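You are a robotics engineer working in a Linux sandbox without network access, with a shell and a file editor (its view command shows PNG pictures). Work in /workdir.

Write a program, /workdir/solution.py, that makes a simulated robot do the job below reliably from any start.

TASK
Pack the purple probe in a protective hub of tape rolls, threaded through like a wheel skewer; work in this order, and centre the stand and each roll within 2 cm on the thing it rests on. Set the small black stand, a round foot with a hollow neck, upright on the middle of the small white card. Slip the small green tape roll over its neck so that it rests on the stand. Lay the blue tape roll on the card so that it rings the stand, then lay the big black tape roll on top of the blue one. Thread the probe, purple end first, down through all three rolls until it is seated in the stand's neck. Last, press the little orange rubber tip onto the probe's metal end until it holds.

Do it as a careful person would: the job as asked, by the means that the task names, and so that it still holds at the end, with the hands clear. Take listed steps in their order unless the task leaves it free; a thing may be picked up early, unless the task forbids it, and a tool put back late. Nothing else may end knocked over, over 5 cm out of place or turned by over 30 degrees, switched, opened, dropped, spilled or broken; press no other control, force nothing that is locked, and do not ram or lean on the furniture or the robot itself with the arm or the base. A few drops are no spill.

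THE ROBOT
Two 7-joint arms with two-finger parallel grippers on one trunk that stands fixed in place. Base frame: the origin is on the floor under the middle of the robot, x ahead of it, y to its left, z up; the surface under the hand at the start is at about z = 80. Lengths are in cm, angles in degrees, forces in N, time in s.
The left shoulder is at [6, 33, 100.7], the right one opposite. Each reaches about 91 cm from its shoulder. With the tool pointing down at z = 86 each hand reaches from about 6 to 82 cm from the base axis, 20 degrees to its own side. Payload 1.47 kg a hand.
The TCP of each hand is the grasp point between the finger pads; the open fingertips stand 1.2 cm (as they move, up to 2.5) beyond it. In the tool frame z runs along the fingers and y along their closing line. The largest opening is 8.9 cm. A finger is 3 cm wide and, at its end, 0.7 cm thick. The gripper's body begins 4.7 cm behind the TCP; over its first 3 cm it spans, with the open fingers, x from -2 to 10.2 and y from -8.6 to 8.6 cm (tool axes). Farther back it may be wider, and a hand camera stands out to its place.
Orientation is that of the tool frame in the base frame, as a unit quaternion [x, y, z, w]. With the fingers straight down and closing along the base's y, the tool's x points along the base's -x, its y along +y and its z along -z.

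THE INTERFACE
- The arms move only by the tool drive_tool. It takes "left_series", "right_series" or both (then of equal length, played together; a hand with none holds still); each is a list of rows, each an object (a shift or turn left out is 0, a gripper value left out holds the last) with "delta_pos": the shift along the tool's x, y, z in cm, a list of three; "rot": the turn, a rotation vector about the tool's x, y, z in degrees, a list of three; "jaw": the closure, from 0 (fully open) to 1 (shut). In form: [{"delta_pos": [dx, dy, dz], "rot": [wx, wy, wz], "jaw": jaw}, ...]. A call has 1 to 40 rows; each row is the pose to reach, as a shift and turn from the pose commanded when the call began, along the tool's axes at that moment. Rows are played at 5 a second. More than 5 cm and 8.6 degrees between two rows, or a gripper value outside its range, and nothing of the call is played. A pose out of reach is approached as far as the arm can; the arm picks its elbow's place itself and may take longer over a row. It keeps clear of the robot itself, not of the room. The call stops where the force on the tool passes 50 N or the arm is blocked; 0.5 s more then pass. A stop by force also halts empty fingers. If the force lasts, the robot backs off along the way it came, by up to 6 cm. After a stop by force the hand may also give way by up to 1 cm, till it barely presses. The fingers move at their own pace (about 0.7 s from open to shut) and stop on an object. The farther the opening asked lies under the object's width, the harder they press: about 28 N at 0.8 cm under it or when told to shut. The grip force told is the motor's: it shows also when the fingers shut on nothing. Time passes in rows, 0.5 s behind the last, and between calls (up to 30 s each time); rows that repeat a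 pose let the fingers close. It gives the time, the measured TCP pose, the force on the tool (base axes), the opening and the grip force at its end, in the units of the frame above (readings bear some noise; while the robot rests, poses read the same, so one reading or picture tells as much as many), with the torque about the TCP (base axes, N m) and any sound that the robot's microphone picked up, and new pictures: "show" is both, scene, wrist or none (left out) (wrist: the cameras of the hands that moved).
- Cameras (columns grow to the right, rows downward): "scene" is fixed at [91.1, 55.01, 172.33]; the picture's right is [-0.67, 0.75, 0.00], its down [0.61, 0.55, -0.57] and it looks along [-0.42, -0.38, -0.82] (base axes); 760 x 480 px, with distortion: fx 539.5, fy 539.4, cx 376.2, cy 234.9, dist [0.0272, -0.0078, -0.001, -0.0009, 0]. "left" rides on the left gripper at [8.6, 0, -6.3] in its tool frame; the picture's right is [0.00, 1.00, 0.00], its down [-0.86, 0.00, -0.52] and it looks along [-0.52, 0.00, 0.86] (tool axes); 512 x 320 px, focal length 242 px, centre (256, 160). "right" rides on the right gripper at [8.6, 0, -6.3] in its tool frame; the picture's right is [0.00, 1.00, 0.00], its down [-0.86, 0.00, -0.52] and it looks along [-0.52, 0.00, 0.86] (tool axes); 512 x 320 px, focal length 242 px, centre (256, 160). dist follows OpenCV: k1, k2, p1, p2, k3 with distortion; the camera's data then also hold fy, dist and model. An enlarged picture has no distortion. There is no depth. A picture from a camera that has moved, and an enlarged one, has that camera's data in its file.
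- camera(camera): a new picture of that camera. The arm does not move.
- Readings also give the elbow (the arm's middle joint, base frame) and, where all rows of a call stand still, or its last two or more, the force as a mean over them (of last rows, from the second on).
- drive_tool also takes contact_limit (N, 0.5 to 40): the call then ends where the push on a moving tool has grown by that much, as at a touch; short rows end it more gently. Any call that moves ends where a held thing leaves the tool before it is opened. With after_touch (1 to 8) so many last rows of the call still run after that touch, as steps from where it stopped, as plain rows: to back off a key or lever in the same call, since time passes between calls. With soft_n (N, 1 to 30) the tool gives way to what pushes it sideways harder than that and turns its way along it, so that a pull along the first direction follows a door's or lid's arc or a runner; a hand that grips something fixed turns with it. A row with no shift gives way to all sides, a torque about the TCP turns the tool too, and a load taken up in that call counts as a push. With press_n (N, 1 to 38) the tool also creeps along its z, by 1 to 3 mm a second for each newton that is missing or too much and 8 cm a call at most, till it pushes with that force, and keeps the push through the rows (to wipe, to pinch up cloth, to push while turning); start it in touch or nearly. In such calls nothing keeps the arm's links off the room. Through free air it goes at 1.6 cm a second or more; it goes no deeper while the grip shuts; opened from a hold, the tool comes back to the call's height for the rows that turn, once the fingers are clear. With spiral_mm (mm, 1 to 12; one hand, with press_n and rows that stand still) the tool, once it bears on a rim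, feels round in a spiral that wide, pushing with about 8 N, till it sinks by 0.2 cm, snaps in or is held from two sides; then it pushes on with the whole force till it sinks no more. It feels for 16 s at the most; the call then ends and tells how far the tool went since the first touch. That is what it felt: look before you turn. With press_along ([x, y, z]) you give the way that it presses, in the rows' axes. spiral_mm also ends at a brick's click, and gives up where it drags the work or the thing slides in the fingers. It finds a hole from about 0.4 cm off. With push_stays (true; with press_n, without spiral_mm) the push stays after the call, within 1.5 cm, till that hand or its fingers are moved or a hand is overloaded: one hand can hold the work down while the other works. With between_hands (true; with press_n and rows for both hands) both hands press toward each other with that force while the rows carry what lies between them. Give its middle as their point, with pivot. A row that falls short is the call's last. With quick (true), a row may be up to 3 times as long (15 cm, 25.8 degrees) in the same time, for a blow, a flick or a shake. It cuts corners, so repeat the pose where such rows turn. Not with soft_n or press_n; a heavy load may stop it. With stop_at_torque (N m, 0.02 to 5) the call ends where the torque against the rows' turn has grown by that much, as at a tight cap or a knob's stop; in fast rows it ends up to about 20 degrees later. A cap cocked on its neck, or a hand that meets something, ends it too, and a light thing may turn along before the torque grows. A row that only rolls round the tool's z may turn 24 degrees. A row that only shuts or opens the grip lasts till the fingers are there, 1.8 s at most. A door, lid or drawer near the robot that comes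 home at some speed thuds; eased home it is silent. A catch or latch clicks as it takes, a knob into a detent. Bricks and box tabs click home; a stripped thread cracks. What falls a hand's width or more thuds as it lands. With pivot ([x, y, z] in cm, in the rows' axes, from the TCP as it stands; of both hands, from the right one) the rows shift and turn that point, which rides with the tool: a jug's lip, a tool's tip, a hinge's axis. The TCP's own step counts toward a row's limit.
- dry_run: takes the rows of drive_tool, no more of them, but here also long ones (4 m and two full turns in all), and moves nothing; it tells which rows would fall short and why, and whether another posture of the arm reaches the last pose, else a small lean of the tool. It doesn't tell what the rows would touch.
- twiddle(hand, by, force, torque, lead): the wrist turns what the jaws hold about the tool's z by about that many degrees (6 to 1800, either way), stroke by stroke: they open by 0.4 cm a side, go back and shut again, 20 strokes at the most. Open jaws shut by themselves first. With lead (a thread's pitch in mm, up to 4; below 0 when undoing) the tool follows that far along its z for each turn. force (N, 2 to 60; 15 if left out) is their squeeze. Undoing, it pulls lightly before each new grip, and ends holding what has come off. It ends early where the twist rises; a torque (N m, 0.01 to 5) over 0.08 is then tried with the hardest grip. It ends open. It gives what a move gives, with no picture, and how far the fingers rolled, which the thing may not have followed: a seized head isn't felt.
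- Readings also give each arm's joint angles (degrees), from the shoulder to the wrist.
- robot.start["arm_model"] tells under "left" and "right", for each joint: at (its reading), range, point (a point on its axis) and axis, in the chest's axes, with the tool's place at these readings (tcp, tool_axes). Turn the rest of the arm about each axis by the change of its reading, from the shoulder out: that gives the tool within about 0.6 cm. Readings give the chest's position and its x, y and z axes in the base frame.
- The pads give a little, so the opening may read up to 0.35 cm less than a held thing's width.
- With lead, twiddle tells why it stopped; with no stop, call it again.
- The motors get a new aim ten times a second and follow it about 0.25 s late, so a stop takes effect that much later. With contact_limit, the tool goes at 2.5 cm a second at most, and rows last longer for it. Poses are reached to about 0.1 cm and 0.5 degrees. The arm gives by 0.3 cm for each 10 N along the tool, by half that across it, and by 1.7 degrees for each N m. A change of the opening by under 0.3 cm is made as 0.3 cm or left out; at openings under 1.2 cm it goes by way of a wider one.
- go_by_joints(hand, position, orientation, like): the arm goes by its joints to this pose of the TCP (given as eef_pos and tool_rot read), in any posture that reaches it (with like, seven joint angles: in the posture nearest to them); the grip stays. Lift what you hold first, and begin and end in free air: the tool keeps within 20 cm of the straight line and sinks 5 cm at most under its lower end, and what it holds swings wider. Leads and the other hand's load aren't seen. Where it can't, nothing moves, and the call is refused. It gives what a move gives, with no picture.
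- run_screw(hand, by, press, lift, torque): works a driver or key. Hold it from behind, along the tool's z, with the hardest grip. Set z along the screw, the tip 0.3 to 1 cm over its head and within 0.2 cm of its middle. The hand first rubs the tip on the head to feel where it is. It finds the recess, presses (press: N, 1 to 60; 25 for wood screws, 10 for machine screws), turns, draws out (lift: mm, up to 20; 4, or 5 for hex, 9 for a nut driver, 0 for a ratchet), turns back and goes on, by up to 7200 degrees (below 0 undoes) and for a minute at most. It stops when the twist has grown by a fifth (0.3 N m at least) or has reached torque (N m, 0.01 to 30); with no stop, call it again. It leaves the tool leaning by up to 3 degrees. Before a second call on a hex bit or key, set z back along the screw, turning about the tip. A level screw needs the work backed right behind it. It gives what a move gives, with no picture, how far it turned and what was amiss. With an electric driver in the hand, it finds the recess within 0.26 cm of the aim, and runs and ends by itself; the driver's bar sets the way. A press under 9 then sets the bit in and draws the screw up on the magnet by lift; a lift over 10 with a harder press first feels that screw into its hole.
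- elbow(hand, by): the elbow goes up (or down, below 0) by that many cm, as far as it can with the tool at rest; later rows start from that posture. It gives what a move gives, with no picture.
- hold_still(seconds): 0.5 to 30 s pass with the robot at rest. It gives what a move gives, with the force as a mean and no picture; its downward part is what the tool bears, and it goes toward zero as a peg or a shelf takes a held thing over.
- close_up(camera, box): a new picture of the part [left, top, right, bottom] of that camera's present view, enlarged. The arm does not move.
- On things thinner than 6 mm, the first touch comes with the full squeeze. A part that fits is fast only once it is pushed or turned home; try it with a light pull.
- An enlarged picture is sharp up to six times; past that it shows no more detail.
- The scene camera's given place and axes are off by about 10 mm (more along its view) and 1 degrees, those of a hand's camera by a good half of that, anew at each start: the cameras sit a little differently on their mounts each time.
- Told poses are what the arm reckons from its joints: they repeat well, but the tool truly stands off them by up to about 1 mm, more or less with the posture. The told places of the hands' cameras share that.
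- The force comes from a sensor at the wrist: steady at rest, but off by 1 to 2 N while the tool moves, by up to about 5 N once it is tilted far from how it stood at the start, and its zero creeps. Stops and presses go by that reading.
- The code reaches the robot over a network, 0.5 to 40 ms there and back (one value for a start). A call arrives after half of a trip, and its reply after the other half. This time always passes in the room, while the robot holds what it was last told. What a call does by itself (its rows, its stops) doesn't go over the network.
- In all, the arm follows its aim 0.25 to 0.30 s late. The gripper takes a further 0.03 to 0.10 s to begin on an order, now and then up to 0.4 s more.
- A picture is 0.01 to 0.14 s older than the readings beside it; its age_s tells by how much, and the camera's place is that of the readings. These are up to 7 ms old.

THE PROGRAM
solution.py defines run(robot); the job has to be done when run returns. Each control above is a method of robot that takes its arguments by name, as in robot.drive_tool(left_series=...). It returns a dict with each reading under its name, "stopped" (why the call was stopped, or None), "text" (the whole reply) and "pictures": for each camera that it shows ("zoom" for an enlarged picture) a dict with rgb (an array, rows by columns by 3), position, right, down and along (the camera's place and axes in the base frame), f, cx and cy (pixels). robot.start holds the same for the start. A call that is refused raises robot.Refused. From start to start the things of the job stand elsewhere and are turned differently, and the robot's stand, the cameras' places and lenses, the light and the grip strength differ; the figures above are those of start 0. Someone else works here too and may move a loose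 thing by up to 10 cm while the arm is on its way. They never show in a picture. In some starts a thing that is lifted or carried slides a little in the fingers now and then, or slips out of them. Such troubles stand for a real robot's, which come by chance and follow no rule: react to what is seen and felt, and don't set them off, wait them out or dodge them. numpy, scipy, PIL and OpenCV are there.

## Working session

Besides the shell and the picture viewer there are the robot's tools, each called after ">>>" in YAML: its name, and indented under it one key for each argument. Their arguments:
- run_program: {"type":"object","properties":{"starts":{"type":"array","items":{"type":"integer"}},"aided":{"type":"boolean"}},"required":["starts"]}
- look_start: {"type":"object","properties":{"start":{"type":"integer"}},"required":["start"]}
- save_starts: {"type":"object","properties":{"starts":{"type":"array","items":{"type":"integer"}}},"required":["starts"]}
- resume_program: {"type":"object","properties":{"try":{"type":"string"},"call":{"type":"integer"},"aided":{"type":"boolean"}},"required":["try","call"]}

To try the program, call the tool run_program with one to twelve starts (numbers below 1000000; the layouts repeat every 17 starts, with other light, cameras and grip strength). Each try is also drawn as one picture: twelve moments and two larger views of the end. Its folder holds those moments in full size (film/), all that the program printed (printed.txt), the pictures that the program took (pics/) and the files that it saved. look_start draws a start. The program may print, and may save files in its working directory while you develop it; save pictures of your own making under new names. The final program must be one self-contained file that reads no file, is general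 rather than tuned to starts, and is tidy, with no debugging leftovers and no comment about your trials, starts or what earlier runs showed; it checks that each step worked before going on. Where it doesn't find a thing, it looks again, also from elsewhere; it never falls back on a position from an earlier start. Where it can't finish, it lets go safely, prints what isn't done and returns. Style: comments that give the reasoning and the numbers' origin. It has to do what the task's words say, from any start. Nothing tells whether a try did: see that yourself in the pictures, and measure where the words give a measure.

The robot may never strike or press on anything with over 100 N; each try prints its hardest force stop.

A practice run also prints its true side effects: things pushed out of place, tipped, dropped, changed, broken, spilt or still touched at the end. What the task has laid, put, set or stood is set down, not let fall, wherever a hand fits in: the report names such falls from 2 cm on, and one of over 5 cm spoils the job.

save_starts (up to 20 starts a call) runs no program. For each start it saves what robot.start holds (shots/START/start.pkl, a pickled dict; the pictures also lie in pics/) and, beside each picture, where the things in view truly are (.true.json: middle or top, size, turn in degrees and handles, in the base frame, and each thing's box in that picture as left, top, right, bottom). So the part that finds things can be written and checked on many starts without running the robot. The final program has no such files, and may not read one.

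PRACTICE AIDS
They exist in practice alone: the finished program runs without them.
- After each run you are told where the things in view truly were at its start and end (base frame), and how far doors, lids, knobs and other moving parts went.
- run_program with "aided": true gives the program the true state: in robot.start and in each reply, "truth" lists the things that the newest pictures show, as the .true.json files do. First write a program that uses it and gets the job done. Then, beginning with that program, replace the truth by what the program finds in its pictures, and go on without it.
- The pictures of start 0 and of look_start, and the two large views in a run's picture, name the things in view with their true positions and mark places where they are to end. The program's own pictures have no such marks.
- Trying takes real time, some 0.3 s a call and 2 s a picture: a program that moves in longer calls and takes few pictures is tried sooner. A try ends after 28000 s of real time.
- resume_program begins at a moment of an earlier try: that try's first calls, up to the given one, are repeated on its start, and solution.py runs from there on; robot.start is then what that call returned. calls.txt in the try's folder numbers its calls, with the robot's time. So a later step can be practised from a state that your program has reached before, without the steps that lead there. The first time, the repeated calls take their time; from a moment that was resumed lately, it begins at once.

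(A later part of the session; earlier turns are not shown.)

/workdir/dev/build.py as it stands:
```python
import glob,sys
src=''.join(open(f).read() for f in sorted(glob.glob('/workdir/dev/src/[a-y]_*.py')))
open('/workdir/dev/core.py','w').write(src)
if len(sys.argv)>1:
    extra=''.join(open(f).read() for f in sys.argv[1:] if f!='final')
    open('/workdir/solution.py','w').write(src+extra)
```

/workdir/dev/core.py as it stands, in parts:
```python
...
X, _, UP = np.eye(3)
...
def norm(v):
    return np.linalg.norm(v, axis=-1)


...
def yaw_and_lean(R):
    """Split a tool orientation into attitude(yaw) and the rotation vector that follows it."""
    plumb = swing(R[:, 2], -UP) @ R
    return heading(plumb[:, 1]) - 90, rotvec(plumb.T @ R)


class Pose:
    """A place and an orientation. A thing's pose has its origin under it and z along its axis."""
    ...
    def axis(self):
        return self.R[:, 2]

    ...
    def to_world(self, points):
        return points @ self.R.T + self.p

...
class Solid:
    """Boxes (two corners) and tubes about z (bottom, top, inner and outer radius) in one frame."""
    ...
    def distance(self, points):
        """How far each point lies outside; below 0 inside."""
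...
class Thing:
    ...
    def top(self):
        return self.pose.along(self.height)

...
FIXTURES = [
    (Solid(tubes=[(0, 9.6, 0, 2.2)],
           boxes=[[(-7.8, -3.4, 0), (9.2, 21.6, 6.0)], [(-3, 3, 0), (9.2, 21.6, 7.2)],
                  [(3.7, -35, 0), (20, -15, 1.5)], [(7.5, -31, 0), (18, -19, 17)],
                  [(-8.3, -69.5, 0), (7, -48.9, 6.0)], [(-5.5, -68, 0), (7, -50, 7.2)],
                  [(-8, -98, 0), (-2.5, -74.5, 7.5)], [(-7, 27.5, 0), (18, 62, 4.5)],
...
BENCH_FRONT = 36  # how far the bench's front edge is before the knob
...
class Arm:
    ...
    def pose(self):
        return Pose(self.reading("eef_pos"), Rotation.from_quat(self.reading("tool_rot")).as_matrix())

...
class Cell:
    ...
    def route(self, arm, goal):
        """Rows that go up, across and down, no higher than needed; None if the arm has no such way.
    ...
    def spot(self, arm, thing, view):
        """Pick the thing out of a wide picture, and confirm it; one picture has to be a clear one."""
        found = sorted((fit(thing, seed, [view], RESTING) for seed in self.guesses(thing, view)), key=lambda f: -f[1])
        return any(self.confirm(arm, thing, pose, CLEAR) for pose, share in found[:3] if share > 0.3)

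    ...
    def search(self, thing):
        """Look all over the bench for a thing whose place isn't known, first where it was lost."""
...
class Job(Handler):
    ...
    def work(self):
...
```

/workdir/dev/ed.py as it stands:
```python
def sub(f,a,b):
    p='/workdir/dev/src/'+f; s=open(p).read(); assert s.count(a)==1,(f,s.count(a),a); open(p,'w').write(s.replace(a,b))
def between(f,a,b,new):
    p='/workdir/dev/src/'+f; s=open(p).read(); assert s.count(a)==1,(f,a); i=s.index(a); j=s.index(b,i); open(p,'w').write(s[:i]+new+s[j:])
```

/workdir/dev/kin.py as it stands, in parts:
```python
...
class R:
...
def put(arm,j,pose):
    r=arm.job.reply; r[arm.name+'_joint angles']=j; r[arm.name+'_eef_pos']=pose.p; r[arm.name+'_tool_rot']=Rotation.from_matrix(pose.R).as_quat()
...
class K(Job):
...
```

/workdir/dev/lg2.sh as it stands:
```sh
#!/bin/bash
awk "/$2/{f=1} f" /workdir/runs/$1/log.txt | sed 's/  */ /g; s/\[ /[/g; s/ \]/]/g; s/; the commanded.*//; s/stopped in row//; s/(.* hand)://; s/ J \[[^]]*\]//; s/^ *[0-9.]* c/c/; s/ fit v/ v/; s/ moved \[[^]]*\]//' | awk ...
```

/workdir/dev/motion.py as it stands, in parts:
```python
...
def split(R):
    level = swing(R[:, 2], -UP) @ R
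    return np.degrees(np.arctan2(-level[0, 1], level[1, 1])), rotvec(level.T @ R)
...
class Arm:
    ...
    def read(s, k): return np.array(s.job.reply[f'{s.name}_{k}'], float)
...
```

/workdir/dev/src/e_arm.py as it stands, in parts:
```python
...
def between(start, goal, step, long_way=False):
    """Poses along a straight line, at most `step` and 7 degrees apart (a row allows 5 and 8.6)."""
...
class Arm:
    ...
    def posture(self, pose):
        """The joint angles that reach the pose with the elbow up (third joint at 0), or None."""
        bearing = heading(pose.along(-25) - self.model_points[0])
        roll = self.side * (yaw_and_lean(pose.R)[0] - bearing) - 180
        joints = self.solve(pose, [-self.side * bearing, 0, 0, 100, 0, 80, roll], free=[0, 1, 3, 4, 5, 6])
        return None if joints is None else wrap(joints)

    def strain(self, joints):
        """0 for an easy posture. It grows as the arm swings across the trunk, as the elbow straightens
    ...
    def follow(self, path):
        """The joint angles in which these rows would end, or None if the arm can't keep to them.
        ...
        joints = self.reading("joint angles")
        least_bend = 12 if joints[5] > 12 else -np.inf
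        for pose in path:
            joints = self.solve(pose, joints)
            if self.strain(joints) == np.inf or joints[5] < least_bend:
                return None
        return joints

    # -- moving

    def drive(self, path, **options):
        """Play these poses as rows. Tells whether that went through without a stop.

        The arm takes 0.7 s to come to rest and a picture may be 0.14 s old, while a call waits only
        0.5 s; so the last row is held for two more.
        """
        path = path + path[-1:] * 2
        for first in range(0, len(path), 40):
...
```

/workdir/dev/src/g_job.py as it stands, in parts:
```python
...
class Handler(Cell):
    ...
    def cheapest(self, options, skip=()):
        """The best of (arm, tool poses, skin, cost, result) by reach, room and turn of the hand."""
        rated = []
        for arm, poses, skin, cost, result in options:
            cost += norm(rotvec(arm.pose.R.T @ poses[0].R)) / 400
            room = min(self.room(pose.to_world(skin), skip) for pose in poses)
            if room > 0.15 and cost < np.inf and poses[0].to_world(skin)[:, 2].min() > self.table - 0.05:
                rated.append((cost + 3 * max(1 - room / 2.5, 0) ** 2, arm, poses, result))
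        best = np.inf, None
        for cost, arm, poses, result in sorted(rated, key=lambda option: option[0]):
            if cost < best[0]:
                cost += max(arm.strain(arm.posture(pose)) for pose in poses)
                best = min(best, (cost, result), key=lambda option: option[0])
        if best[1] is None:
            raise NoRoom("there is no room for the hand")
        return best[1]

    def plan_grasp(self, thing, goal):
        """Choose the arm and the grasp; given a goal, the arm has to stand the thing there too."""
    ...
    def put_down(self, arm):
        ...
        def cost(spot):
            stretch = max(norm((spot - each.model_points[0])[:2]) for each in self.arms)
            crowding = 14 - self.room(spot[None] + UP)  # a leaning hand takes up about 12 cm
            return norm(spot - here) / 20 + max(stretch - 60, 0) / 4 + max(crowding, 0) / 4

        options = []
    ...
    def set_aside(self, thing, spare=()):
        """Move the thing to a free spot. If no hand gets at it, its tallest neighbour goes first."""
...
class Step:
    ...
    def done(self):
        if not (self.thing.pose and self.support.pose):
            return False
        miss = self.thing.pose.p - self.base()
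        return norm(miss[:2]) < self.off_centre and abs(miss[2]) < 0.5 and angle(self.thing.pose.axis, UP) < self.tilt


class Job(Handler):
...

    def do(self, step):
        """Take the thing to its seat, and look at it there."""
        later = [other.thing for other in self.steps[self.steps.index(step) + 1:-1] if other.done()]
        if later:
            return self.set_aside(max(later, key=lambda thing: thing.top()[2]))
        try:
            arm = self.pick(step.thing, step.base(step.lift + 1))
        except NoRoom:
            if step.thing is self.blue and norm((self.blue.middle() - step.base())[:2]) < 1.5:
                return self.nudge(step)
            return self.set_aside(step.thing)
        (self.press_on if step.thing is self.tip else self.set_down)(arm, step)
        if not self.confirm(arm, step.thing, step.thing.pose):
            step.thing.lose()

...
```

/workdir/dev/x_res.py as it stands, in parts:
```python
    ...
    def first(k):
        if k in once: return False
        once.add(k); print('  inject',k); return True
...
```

```bash
cd /workdir; dev/lg2.sh 058_start210 "> pick probe" 26 | grep -v confirm; python3 - <<'E'
import glob,re,numpy as np
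for f in sorted(glob.glob('runs/*/log.txt')):
    L=open(f).read().split('\n')
    kn=[x for x in L if ' knob ' in x]
    for i,l in enumerate(L):
        if "the probe slipped" in l:
            k=max(j for j in range(i) if ' mv ' in L[j] and ' w 0.0' in L[j] or j==0)
            P=lambda s: np.array(re.search(r'\[([^\]]*)\]',s).group(1).split(),float)
            try: p=P(L[k]); p0=P([x for x in L[:k] if ' mv ' in x][-1])
            except Exception: continue
            nxt=[x for x in L[i:i+400] if 'examine probe q' in x or 'confirm probe q' in x]
            q=P(nxt[0]) if nxt else None
            print(f.split('/')[1],'edge',round(P(kn[-1])[0]-36,1) if kn else None,'from',p0,'at',p,re.search(r'mv . (\d+)',L[k]).group(1),re.search(r'row (\d+)',L[k]) and re.search(r'row (\d+)',L[k]).group(1),'->',q)
E
```

```text
c168 > pick probe 
c168 > plan_grasp probe 
c168 < plan_grasp RAISED NoRoom('there is no room for the hand')
c168 < pick RAISED NoRoom('there is no room for the hand')
c168 > set_aside probe
c168 > pick probe
c168 > plan_grasp probe 
c168 grasp left [35.44 -14.92 83.08] -0.08693504989074086 [0. -33. -0.] 11.0 3.2 cpu 0.6
c169 mv r 6 [47.15 -8.62 106.04] w 2.79 F [-0.8 -0.1 0.6] 
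c170 mv r 0 [29.93 -48.04 107.99] w 2.79 F [-0.5 0.1 0.2] 
c171 mv l 0 [30.76 -15. 105.99] w 2.73 F [-1.1 0.1 1.5] 
c172 mv l 9 [30.82 -14.86 90.09] w 2.73 F [-1. 0.3 1.] 
c173 mv l 2 [30.82 -14.86 90.1] w 3.24 F [-0.8 0.2 0.9] 
c175 mv l 6 contact=5 [34.11 -14.91 85.19] w 3.24 F [-1. 0.5 1.] 
c176 > grab left probe 
c177 mv l 13 contact=5 [35.56 -14.98 83.09] w 3.24 F [-0.9 0.4 0.9] 
c178 mv l 2 [35.57 -14.97 83.08] w 0.99 F [-0.7 0.2 0.8] 
c179 mv l 5 [35.53 -15.05 84.08] w 0.99 F [-1. 0.3 0.2] 
016_start6 edge 33.5 from [ 35.67 -15.01 105.99] at [ 48.12  20.51 108.1 ] 0 None -> None
019_start6 edge 33.5 from [42.27 13.4  84.  ] at [42.27 13.39 96.54] 24 8 -> [41.41 11.59 80.76]
019_start6 edge 33.5 from [42.27 13.4  84.  ] at [42.27 13.39 96.54] 24 8 -> [41.41 11.59 80.76]
019_start6 edge 33.5 from [42.42 13.26 83.98] at [42.4  13.28 95.58] 24 7 -> [43.59 16.12 80.76]
019_start6 edge 33.5 from [42.42 13.26 83.98] at [42.4  13.28 95.58] 24 7 -> [43.59 16.12 80.76]
019_start6 edge 33.5 from [42.3  13.38 84.03] at [42.38 13.33 91.24] 24 5 -> [41.46 11.47 80.76]
019_start6 edge 33.5 from [42.3  13.38 84.03] at [42.38 13.33 91.24] 24 5 -> [41.46 11.47 80.76]
019_start6 edge 33.5 from [42.34 12.88 83.97] at [42.26 12.95 90.75] 24 4 -> [41.44 12.02 80.76]
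019_start6 edge 33.5 from [42.34 12.88 83.97] at [42.26 12.95 90.75] 24 4 -> [41.44 12.02 80.76]
020_start5 edge 38.3 from [ 43.3  -22.25  84.08] at [ 43.23 -22.29  88.17] 22 3 -> [ 43.61 -20.88  80.82]
020_start5 edge 38.3 from [ 43.3  -22.25  84.08] at [ 43.23 -22.29  88.17] 22 3 -> [ 43.61 -20.88  80.82]
020_start6 edge 33.5 from [42.24 11.47 83.97] at [42.26 11.49 87.4 ] 23 3 -> [41.28 12.14 80.86]
020_start6 edge 33.5 from [42.24 11.47 83.97] at [42.26 11.49 87.4 ] 23 3 -> [41.28 12.14 80.86]
023_start1 edge 33.4 from [49.84 -7.74 86.34] at [ 49.04 -12.51  89.27] 8 5 -> [ 46.94 -11.76  87.32]
023_start1 edge 33.4 from [49.84 -7.74 86.34] at [ 49.04 -12.51  89.27] 8 5 -> [ 46.94 -11.76  87.32]
024_start109 edge 33.3 from [ 39.   -20.    83.93] at [ 39.1  -19.95  88.5 ] 18 4 -> [ 40.69 -20.34  80.76]
024_start109 edge 33.3 from [ 39.   -20.    83.93] at [ 39.1  -19.95  88.5 ] 18 4 -> [ 40.69 -20.34  80.76]
024_start109 edge 33.3 from [ 39.09 -20.22  83.97] at [ 39.09 -20.26  89.65] 18 4 -> [ 40.91 -21.66  80.72]
024_start109 edge 33.3 from [ 39.09 -20.22  83.97] at [ 39.09 -20.26  89.65] 18 4 -> [ 40.91 -21.66  80.72]
025_start6 edge 33.5 from [38.07 10.42 83.93] at [40.49  5.43 90.97] 16 7 -> [39.09  8.18 80.9 ]
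025_start6 edge 33.5 from [38.07 10.42 83.93] at [40.49  5.43 90.97] 16 7 -> [39.09  8.18 80.9 ]
031_start117 edge 43.1 from [ 49.15 -15.07  84.04] at [50.05 -2.4  91.99] 20 8 -> [47.79 -6.78 80.8 ]
031_start117 edge 43.1 from [ 49.15 -15.07  84.04] at [50.05 -2.4  91.99] 20 8 -> [47.79 -6.78 80.8 ]
031_start117 edge 43.1 from [46.55 -6.89 84.  ] at [46.54 -6.93 93.68] 23 6 -> [46.66 -7.4  80.82]
031_start117 edge 43.1 from [46.55 -6.89 84.  ] at [46.54 -6.93 93.68] 23 6 -> [46.66 -7.4  80.82]
033_start13 edge 38.5 from [ 44.26 -20.07  83.  ] at [ 44.28 -20.14  84.31] 5 None -> [ 45.48 -18.11  80.77]
033_start13 edge 38.5 from [ 44.26 -20.07  83.  ] at [ 44.28 -20.14  84.31] 5 None -> [ 45.48 -18.11  80.77]
044_start121 edge 38.2 from [ 44.17 -10.16  84.  ] at [45.28 -1.84 93.29] 18 9 -> [42.67 -4.64 80.8 ]
044_start121 edge 38.2 from [ 44.17 -10.16  84.  ] at [45.28 -1.84 93.29] 18 9 -> [42.67 -4.64 80.8 ]
050_start178 edge 43.2 from [49.1  -9.8  83.98] at [51.   -1.54 90.44] 21 7 -> [51.14 -3.1  80.71]
050_start178 edge 43.2 from [49.1  -9.8  83.98] at [51.   -1.54 90.44] 21 7 -> [51.14 -3.1  80.71]
058_start210 edge 33.2 from [ 35.53 -15.05  84.08] at [ 35.47 -15.05 106.02] 13 13 -> None
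058_start210 edge 33.2 from [ 35.53 -15.05  84.08] at [ 35.47 -15.05 106.02] 13 13 -> None
```

View /workdir/runs/058_start210/film.png

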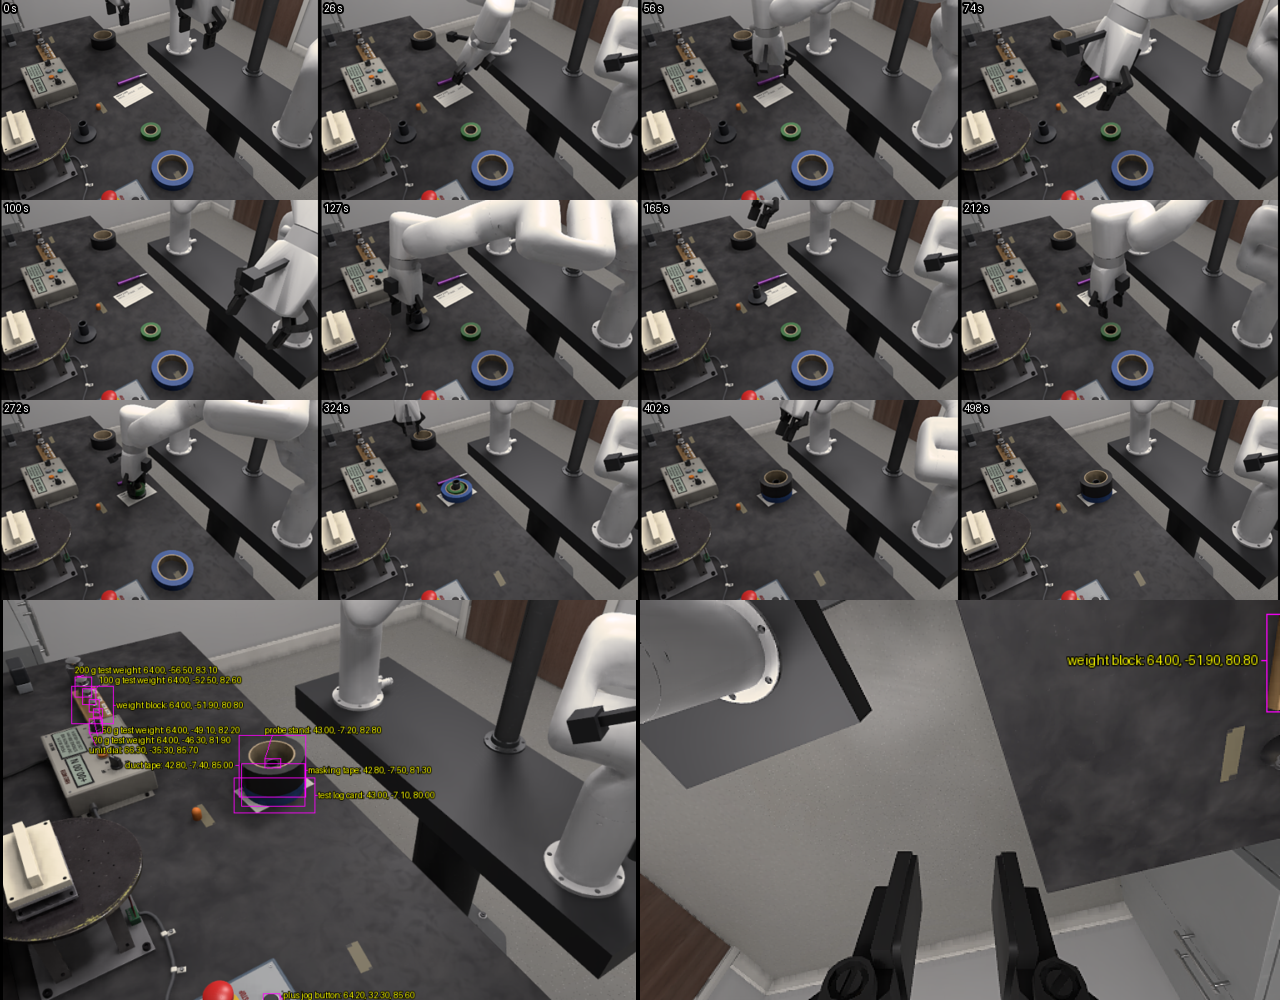

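```bash
cd /workdir; awk '/c178/{f=1} f' runs/058_start210/log.txt | head -6 | cut -c1-200; ls runs/058_start210/state*| xargs -n1 basename | tr '\n' ' '; sed -n 1,200p dev/kin.py | head -90
```

```text
 368.0 c178     mv l 2  [ 35.57 -14.97  83.08] w 0.99 F [-0.7  0.2  0.8] J [ 59  23   7 116 -56  41 -71] 
 369.6 c179     mv l 5  [ 35.53 -15.05  84.08] w 0.99 F [-1.   0.3  0.2] J [ 59  22   8 116 -54  42 -73] 
 369.6 c179    -> True
 369.6 c179 > put_down left
 373.6 c180     mv l 13  [ 35.47 -15.05 106.02] w 0.0 F [-1.   0.1  1. ] J [ 56   6  14 102 -36  64 -97] stopped in row 13 (left hand): the held thing left the tool; the commanded pose is now the meas
 374.9 c181     mv l 2  [ 35.47 -15.06 106.02] w 3.21 F [-1.1  0.   1. ] J [ 56   6  14 102 -36  64 -97] 
state_c056.pkl state_c075.pkl state_c080.pkl state_c089.pkl state_c097.pkl state_c107.pkl state_c114.pkl state_c123.pkl state_c132.pkl state_c140.pkl state_c149.pkl state_c159.pkl state_c168.pkl """Kinematic dry run of the planner with perfect perception."""
import os; os.environ['OMP_NUM_THREADS']='1'; os.environ['OPENBLAS_NUM_THREADS']='1'
import sys,json,glob,pickle,time,io,contextlib
sys.path.insert(0,'/workdir/dev')
import core
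from core import *
np.set_printoptions(suppress=True,precision=1,linewidth=200)
NAMES=dict(zip(['card','stand','green roll','blue roll','black roll','probe','rubber tip'],['test log card','probe stand','insulating tape','masking tape','duct tape','touch probe','rubber tip']))
class R:
    class Refused(Exception): pass
def put(arm,j,pose):
    r=arm.job.reply; r[arm.name+'_joint angles']=j; r[arm.name+'_eef_pos']=pose.p; r[arm.name+'_tool_rot']=Rotation.from_matrix(pose.R).as_quat()
def drive(arm,path,**o):
    j=arm.reading('joint angles'); here=arm.pose
    if len(path)==1: path=path*1
    for p in path:
        k=arm.solve(p,j)
        if arm.strain(k)==np.inf:
            import traceback
            arm.job.notes.append('short:'+'/'.join(f.name for f in traceback.extract_stack()[-4:-1])); break
        j,here=k,p
    put(arm,j,here); return True
def by_joints(arm,goal,like=None):
    j=arm.posture(goal) if like is None else arm.solve(goal,like)
    if arm.strain(j)==np.inf or j[3]<15: arm.job.notes.append('refused'); return False
    put(arm,j,goal); return True
def jaw(arm,w): arm.job.reply[arm.name+'_width']=w if w else arm.job.gw
def feel(arm,goal,force):
    if arm.load: arm.line(goal+1.2*UP); return True
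    arm.line(goal); return False
Arm.drive,Arm.by_joints,Arm.jaw,Arm.feel=drive,by_joints,jaw,feel
class K(Job):
    def survey(s): pass
    def look(s,arm,thing):
        if thing in s.moves and not any(st.thing is thing and st.done() for st in s.steps): thing.pose=s.moves.pop(thing)
        return True
    def confirm(s,*a): return True
    def look_in_hand(s,arm): return True
    def grab(s,arm,thing,grip,tool):
        s.gw=grip.width; return super().grab(arm,thing,grip,tool)
    def release(s,arm):
        t=arm.load; super().release(arm); s.true[t]=t.pose
    def search(s,t): t.pose=s.true[t]
    def press_on(s,arm,step):
        yaw=s.plan_yaw(arm,step); s.hover(arm,step,yaw); arm.line(holding(arm.in_hand,step.base(),yaw)); s.release(arm)
def make(n,seed,spread=10):
    rng=np.random.default_rng(seed*17+n)
    r=R(); r.start=pickle.load(open('/workdir/shots/%d/start.pkl'%n,'rb')); job=K(r); job.reply=dict(r.start); job.notes=[]; job.moves={}
    T={}
    for f in glob.glob('/workdir/shots/%d/pics/*.true.json'%n):
        d=json.load(open(f)); d=d['things'] if isinstance(d,dict) and 'things' in d else d
        for t in d: T[t['name']]=t
    job.knob=np.r_[np.array(T['touch probe']['centre'][:2])+[28.6,44.7],80]; job.fixtures=[(so,po+job.knob) for so,po in FIXTURES]
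    for th in job.things:
        t=T[NAMES[th.name]]; c=np.array(t['centre'],float)
        if th.name=='probe': Rm=swing(UP,-X); th.pose=Pose(c-Rm[:,2]*th.height/2,Rm)
        else: th.pose=Pose([*c[:2],80],rot([0,0,t['yaw'] if th.name=='card' else 0]))
    for th in job.things:
        if seed and rng.random()<0.6:
            for _ in range(30):
                d=rot([0,0,rng.uniform(0,360)])@X*rng.uniform(0,spread); turn=rot([0,0,rng.uniform(-180,180) if rng.random()<0.5 else 0])
                m=th.middle(); p=Pose(m+d+turn@(th.pose.p-m),turn@th.pose.R); pts=p.to_world(th.points)
                big=np.vstack([pts,p.p+turned([(0.5,7)])]) if th is job.card else pts
                if job.room(big,[th])>1 and pts[:,0].min()>job.knob[0]-36 and (th is job.card or norm((th.middle(p)-job.card.pose.p)[:2])>8+max(th.radius,th.height/2)): th.pose=p; break
    job.true={t:t.pose for t in job.things}
    for a in job.arms: job.park(a)
    return job
if __name__=='__main__':
    for seed in range(int(sys.argv[1]),int(sys.argv[2])):
        for n in range(17):
            job=make(n,seed); out=io.StringIO(); t=time.time()
            with contextlib.redirect_stdout(out):
                try: job.work()
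                except Exception as e: print('STUCK',repr(e))
            bad=[l for l in out.getvalue().splitlines() if not l.endswith(': done')]
            import collections
            if bad or job.notes: print(n,seed,dict(collections.Counter(bad)),dict(collections.Counter(job.notes)),flush=True)
        print('seed',seed,'through',flush=True)
```

```bash
cd /workdir; python3 - <<'E'
import glob,re,numpy as np,collections
C=collections.Counter(); H=collections.defaultdict(list); n=0
for f in sorted(glob.glob('runs/0[45]*/log.txt')):
    L=open(f).read().split('\n'); load=None; n+=1
    for i,l in enumerate(L):
        m=re.search(r'> grab (\w+) (.*?) *$',l)
        if m: arm,load=m.group(1)[0],m.group(2); sw=False
        if '> release' in l or 'slipped' in l or ('-> False' in l and load and 'tip' not in load): load=None
        if load and re.search(r'mv %s 0 '%arm,l) and not sw: sw=True; C[load]+=1; H[load].append(f.split('/')[1])
print(n,C); print(dict(H))
E
cd dev; cat > t_210.py <<'E'
import kin,pickle,time
from kin import *
def load(run,call):
    r=R(); r.start=pickle.load(open('/workdir/runs/%s/start.pkl'%run,'rb')); job=K(r); job.notes=[]; job.moves={}
    d=pickle.load(open('/workdir/runs/%s/state_c%03d.pkl'%(run,call),'rb')); Q=lambda t: None if t is None else Pose(*t)
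    job.reply=d['reply']; job.table=d['table']; job.knob=d['knob']; job.fixtures=[(so,po+d['knob']) for so,po in FIXTURES]
    for t,p in zip(job.things,d['things']): t.pose=Q(p)
    job.true={t:t.pose for t in job.things}
    return job
if __name__=='__main__':
    job=load('058_start210',int(sys.argv[1]))
    tr=job.travel
    def travel(arm,goal):
        t=time.time(); p=job.route(arm,goal)
        if arm.load: print(arm.name,arm.load.name,arm.pose.p,'->',goal.p,round(yaw_and_lean(goal.R)[0]),'top',None if p is None else max(q.p[2] for q in p).round(1),'%.1fs'%(time.time()-t))
        tr(arm,goal)
    job.travel=travel; job.work(); print(job.notes)
E
python3 build.py; python3 t_210.py 168
```

```text
83 Counter({'probe': 15, 'blue roll': 9, 'stand': 8, 'green roll': 2, 'rubber tip': 1})
{'blue roll': ['044_start119', '044_start129', '046_start146', '050_start180', '053_start187', '055_start197', '055_start204', '057_start204', '058_start214'], 'stand': ['044_start121', '046_start134', '046_start149', '050_start185', '050_start186', '051_start183', '055_start200', '055_start202'], 'probe': ['044_start125', '046_start142', '049_start165', '049_start165', '049_start165', '049_start165', '049_start165', '049_start165', '049_start165', '049_start165', '049_start165', '049_start165', '049_start165', '049_start165', '049_start165'], 'rubber tip': ['053_start190'], 'green roll': ['053_start192', '058_start209']}
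left probe [ 35.4 -14.9  84.1] -> [35.8  7.6 86.6] 60 top None 0.5s
seat the probe in the neck: not yet
left probe [37.6 10.7 84. ] -> [ 44.6  -5.5 102.1] 45 top 102.1 0.0s
left probe [ 44.6  -5.5 102.1] -> [44.6 -5.5 96.1] 45 top 100.1 0.0s
seat the probe in the neck: done
right rubber tip [57.8 -6.9 83.8] -> [42.8 -7.2 98.7] -120 top 98.7 0.2s
press the rubber tip onto the probe: done
[]
```

```bash
cd /workdir/dev; python3 - <<'EOF'
from ed import *
s=open('kin.py').read()
s=s.replace("""    put(arm,j,goal); return True
def jaw""","""    if arm.load: arm.job.notes.append('swing '+arm.load.name)
    put(arm,j,goal); return True
def jaw""")
open('kin.py','w').write(s)
EOF
nproc; cp core.py /tmp/core_before.py; (for s in 0 1 2; do python3 kin.py $s $((s+1)) > /tmp/kin_before_$s.txt & done; wait); cat /tmp/kin_before_*.txt | cut -c1-200
```

```text
2
0 0 {} {'swing blue roll': 1}
8 0 {} {'short:release/back_off/line': 1}
10 0 {} {'swing blue roll': 1}
15 0 {} {'swing stand': 1}
seed 0 through
0 1 {} {'swing stand': 1, 'swing blue roll': 1}
8 1 {'lay the black roll on the blue one: not yet': 1} {}
12 1 {} {'short:release/back_off/line': 1}
15 1 {} {'swing stand': 1}
seed 1 through
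0 2 {} {'swing blue roll': 1}
1 2 {} {'swing probe': 1}
5 2 {} {'swing green roll': 1}
8 2 {} {'short:release/back_off/line': 1, 'swing probe': 1}
10 2 {} {'swing blue roll': 1}
13 2 {} {'swing green roll': 1}
15 2 {} {'swing stand': 1}
seed 2 through
```

```bash
cd /workdir/dev; python3 - <<'EOF'
from ed import *
sub('e_arm.py','''    # -- moving
''','''    def gets_to(self, goal):
        """Whether rows alone would take the hand there, turning it one way round or the other."""
        return any(self.follow(between(self.pose, goal, 2.5, long_way)) is not None for long_way in (False, True))

    # -- moving
''')
sub('g_job.py','''        """The best of (arm, tool poses, skin, cost, result) by reach, room and turn of the hand."""
''','''        """The best of (arm, tool poses, skin, cost, result) by reach, room and turn of the hand.
        A load is best kept low, and a change of posture on the way would take it high up."""
''')
sub('g_job.py','''                cost += max(arm.strain(arm.posture(pose)) for pose in poses)
''','''                cost += max(arm.strain(arm.posture(pose)) for pose in poses)
                cost += 3 if arm.load and cost < best[0] and not arm.gets_to(poses[-1]) else 0
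''')
sub('g_job.py','''            return norm(spot - here) / 20 + max(stretch - 60, 0) / 4 + max(crowding, 0) / 4
''','''            brink = self.knob[0] - BENCH_FRONT + 12 - spot[0]  # what falls may roll about that far
            return norm(spot - here) / 20 + np.maximum([stretch - 60, crowding, brink], 0).sum() / 4
''')
sub('g_job.py','''    def do(self, step):
        """Take the thing to its seat, and look at it there."""
        later = [other.thing for other in self.steps[self.steps.index(step) + 1:-1] if other.done()]
        if later:
            return self.set_aside(max(later, key=lambda thing: thing.top()[2]))
''','''    def crowds(self, thing):
        """Whether the big rolls would land on the thing, or leave no room to take it properly.
        They come to lie up to 0.4 cm off the stand's axis."""
        site = self.stand.pose.p
        hub = Solid(tubes=[(0, self.blue.height + self.black.height, 0, self.black.radius + 0.4)])
        gap = hub.distance(thing.pose.to_world(thing.skin) - site).min()
        self.fixtures.append((hub, Pose(site)))
        try:
            return gap < 0 or (gap < 10 and not self.plan_grasp(thing, site + 10 * UP))
        except NoRoom:
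            return True
        finally:
            self.fixtures.pop()

    def do(self, step):
        """Take the thing to its seat, and look at it there. What would be in the way goes first."""
        later = self.steps[self.steps.index(step) + 1:]
        in_the_way = [other.thing for other in later[:-1] if other.done()]
        if not in_the_way and step.thing in (self.blue, self.black):
            in_the_way = [other.thing for other in later if self.crowds(other.thing)]
        if in_the_way:
            return self.set_aside(max(in_the_way, key=lambda thing: thing.top()[2]))
''')
EOF
python3 build.py; python3 t_210.py 132; (for s in 0 1 2; do python3 kin.py $s $((s+1)) > /tmp/kin_after_$s.txt & done; wait); cat /tmp/kin_after_*.txt | cut -c1-200
```

```text
left probe [ 38.9 -14.9  84. ] -> [54.9  8.1 86.5] 30 top 92.0 0.1s
lay the blue roll round the stand: not yet
left blue roll [46.9 30.3 85.3] -> [39.6 -4.  90.9] 45 top 93.3 0.3s
left blue roll [39.6 -4.  90.9] -> [39.6 -4.  90.9] 45 top 90.9 0.0s
lay the blue roll round the stand: done
right black roll [ 43.4 -48.3  85.8] -> [ 42.8 -13.4  97.4] -105 top 97.4 0.0s
right black roll [ 42.8 -13.4  97.4] -> [47.3 -8.4 91.4] -105 top 95.9 0.0s
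lay the black roll on the blue one: done
left probe [55.1  8.2 84. ] -> [ 44.6  -5.4 102.1] 45 top 102.1 0.0s
left probe [ 44.6  -5.4 102.1] -> [44.6 -5.4 96.1] 45 top 100.1 0.0s
seat the probe in the neck: done
right rubber tip [57.8 -6.9 83.8] -> [42.8 -7.2 98.7] -120 top 98.7 0.2s
press the rubber tip onto the probe: done
[]
0 0 {} {'swing blue roll': 1}
6 0 {'lay the blue roll round the stand: not yet': 1} {}
8 0 {} {'short:release/back_off/line': 1}
10 0 {} {'swing blue roll': 1}
15 0 {} {'swing stand': 1}
seed 0 through
0 1 {} {'swing stand': 1, 'swing blue roll': 1}
8 1 {'lay the black roll on the blue one: not yet': 1} {}
12 1 {} {'short:release/back_off/line': 1}
15 1 {} {'swing stand': 1}
seed 1 through
0 2 {} {'swing blue roll': 1}
1 2 {} {'swing probe': 1}
5 2 {} {'swing green roll': 1}
8 2 {} {'short:release/back_off/line': 1}
10 2 {} {'swing blue roll': 1}
13 2 {} {'swing green roll': 1}
15 2 {} {'swing stand': 1}
seed 2 through
```

```bash
cd /workdir; ls; ls dev dev/src; wc -l dev/src/*; ls runs | tail -20
```

```text
dev
pics
runs
shots
solution.py
start0
dev:
__pycache__
base.py
build.py
core.py
counter
drop.json
ed.py
ends.py
final_cfae.py
hook.py
kin.py
lg.sh
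lg2.sh
mont.py
motion.py
rect.py
refit.py
sheet.py
show.py
src
src_016
t165.py
t_210.py
t_cal.py
t_cal2.py
t_cal3.py
t_card.py
t_edge.py
t_face.py
t_face2.py
t_face3.py
t_goes.py
t_goes2.py
t_hold.py
t_loose.py
t_margin.py
t_mix.py
t_plan.py
t_rise.py
t_seed.py
t_shade.py
t_shade2.py
t_state.py
t_tip.py
t_tip2.py
t_tipfit.py
t_tipshade.py
t_tmp.py
t_w.py
tools.py
x_1.py
x_drop.py
x_land.py
x_noise.py
x_peck.py
x_res.py
x_settle.py
x_twist.py

dev/src:
a_geometry.py
b_things.py
c_vision.py
d_spot.py
e_arm.py
f_cell.py
g_job.py
  120 dev/src/a_geometry.py
  159 dev/src/b_things.py
  170 dev/src/c_vision.py
  131 dev/src/d_spot.py
  262 dev/src/e_arm.py
  374 dev/src/f_cell.py
  507 dev/src/g_job.py
 1723 total
055_start199
055_start200
055_start201
055_start202
055_start203
055_start204
056_start204
057_start204
058_start205
058_start206
058_start207
058_start208
058_start209
058_start210
058_start211
058_start212
058_start213
058_start214
058_start215
058_start216
```

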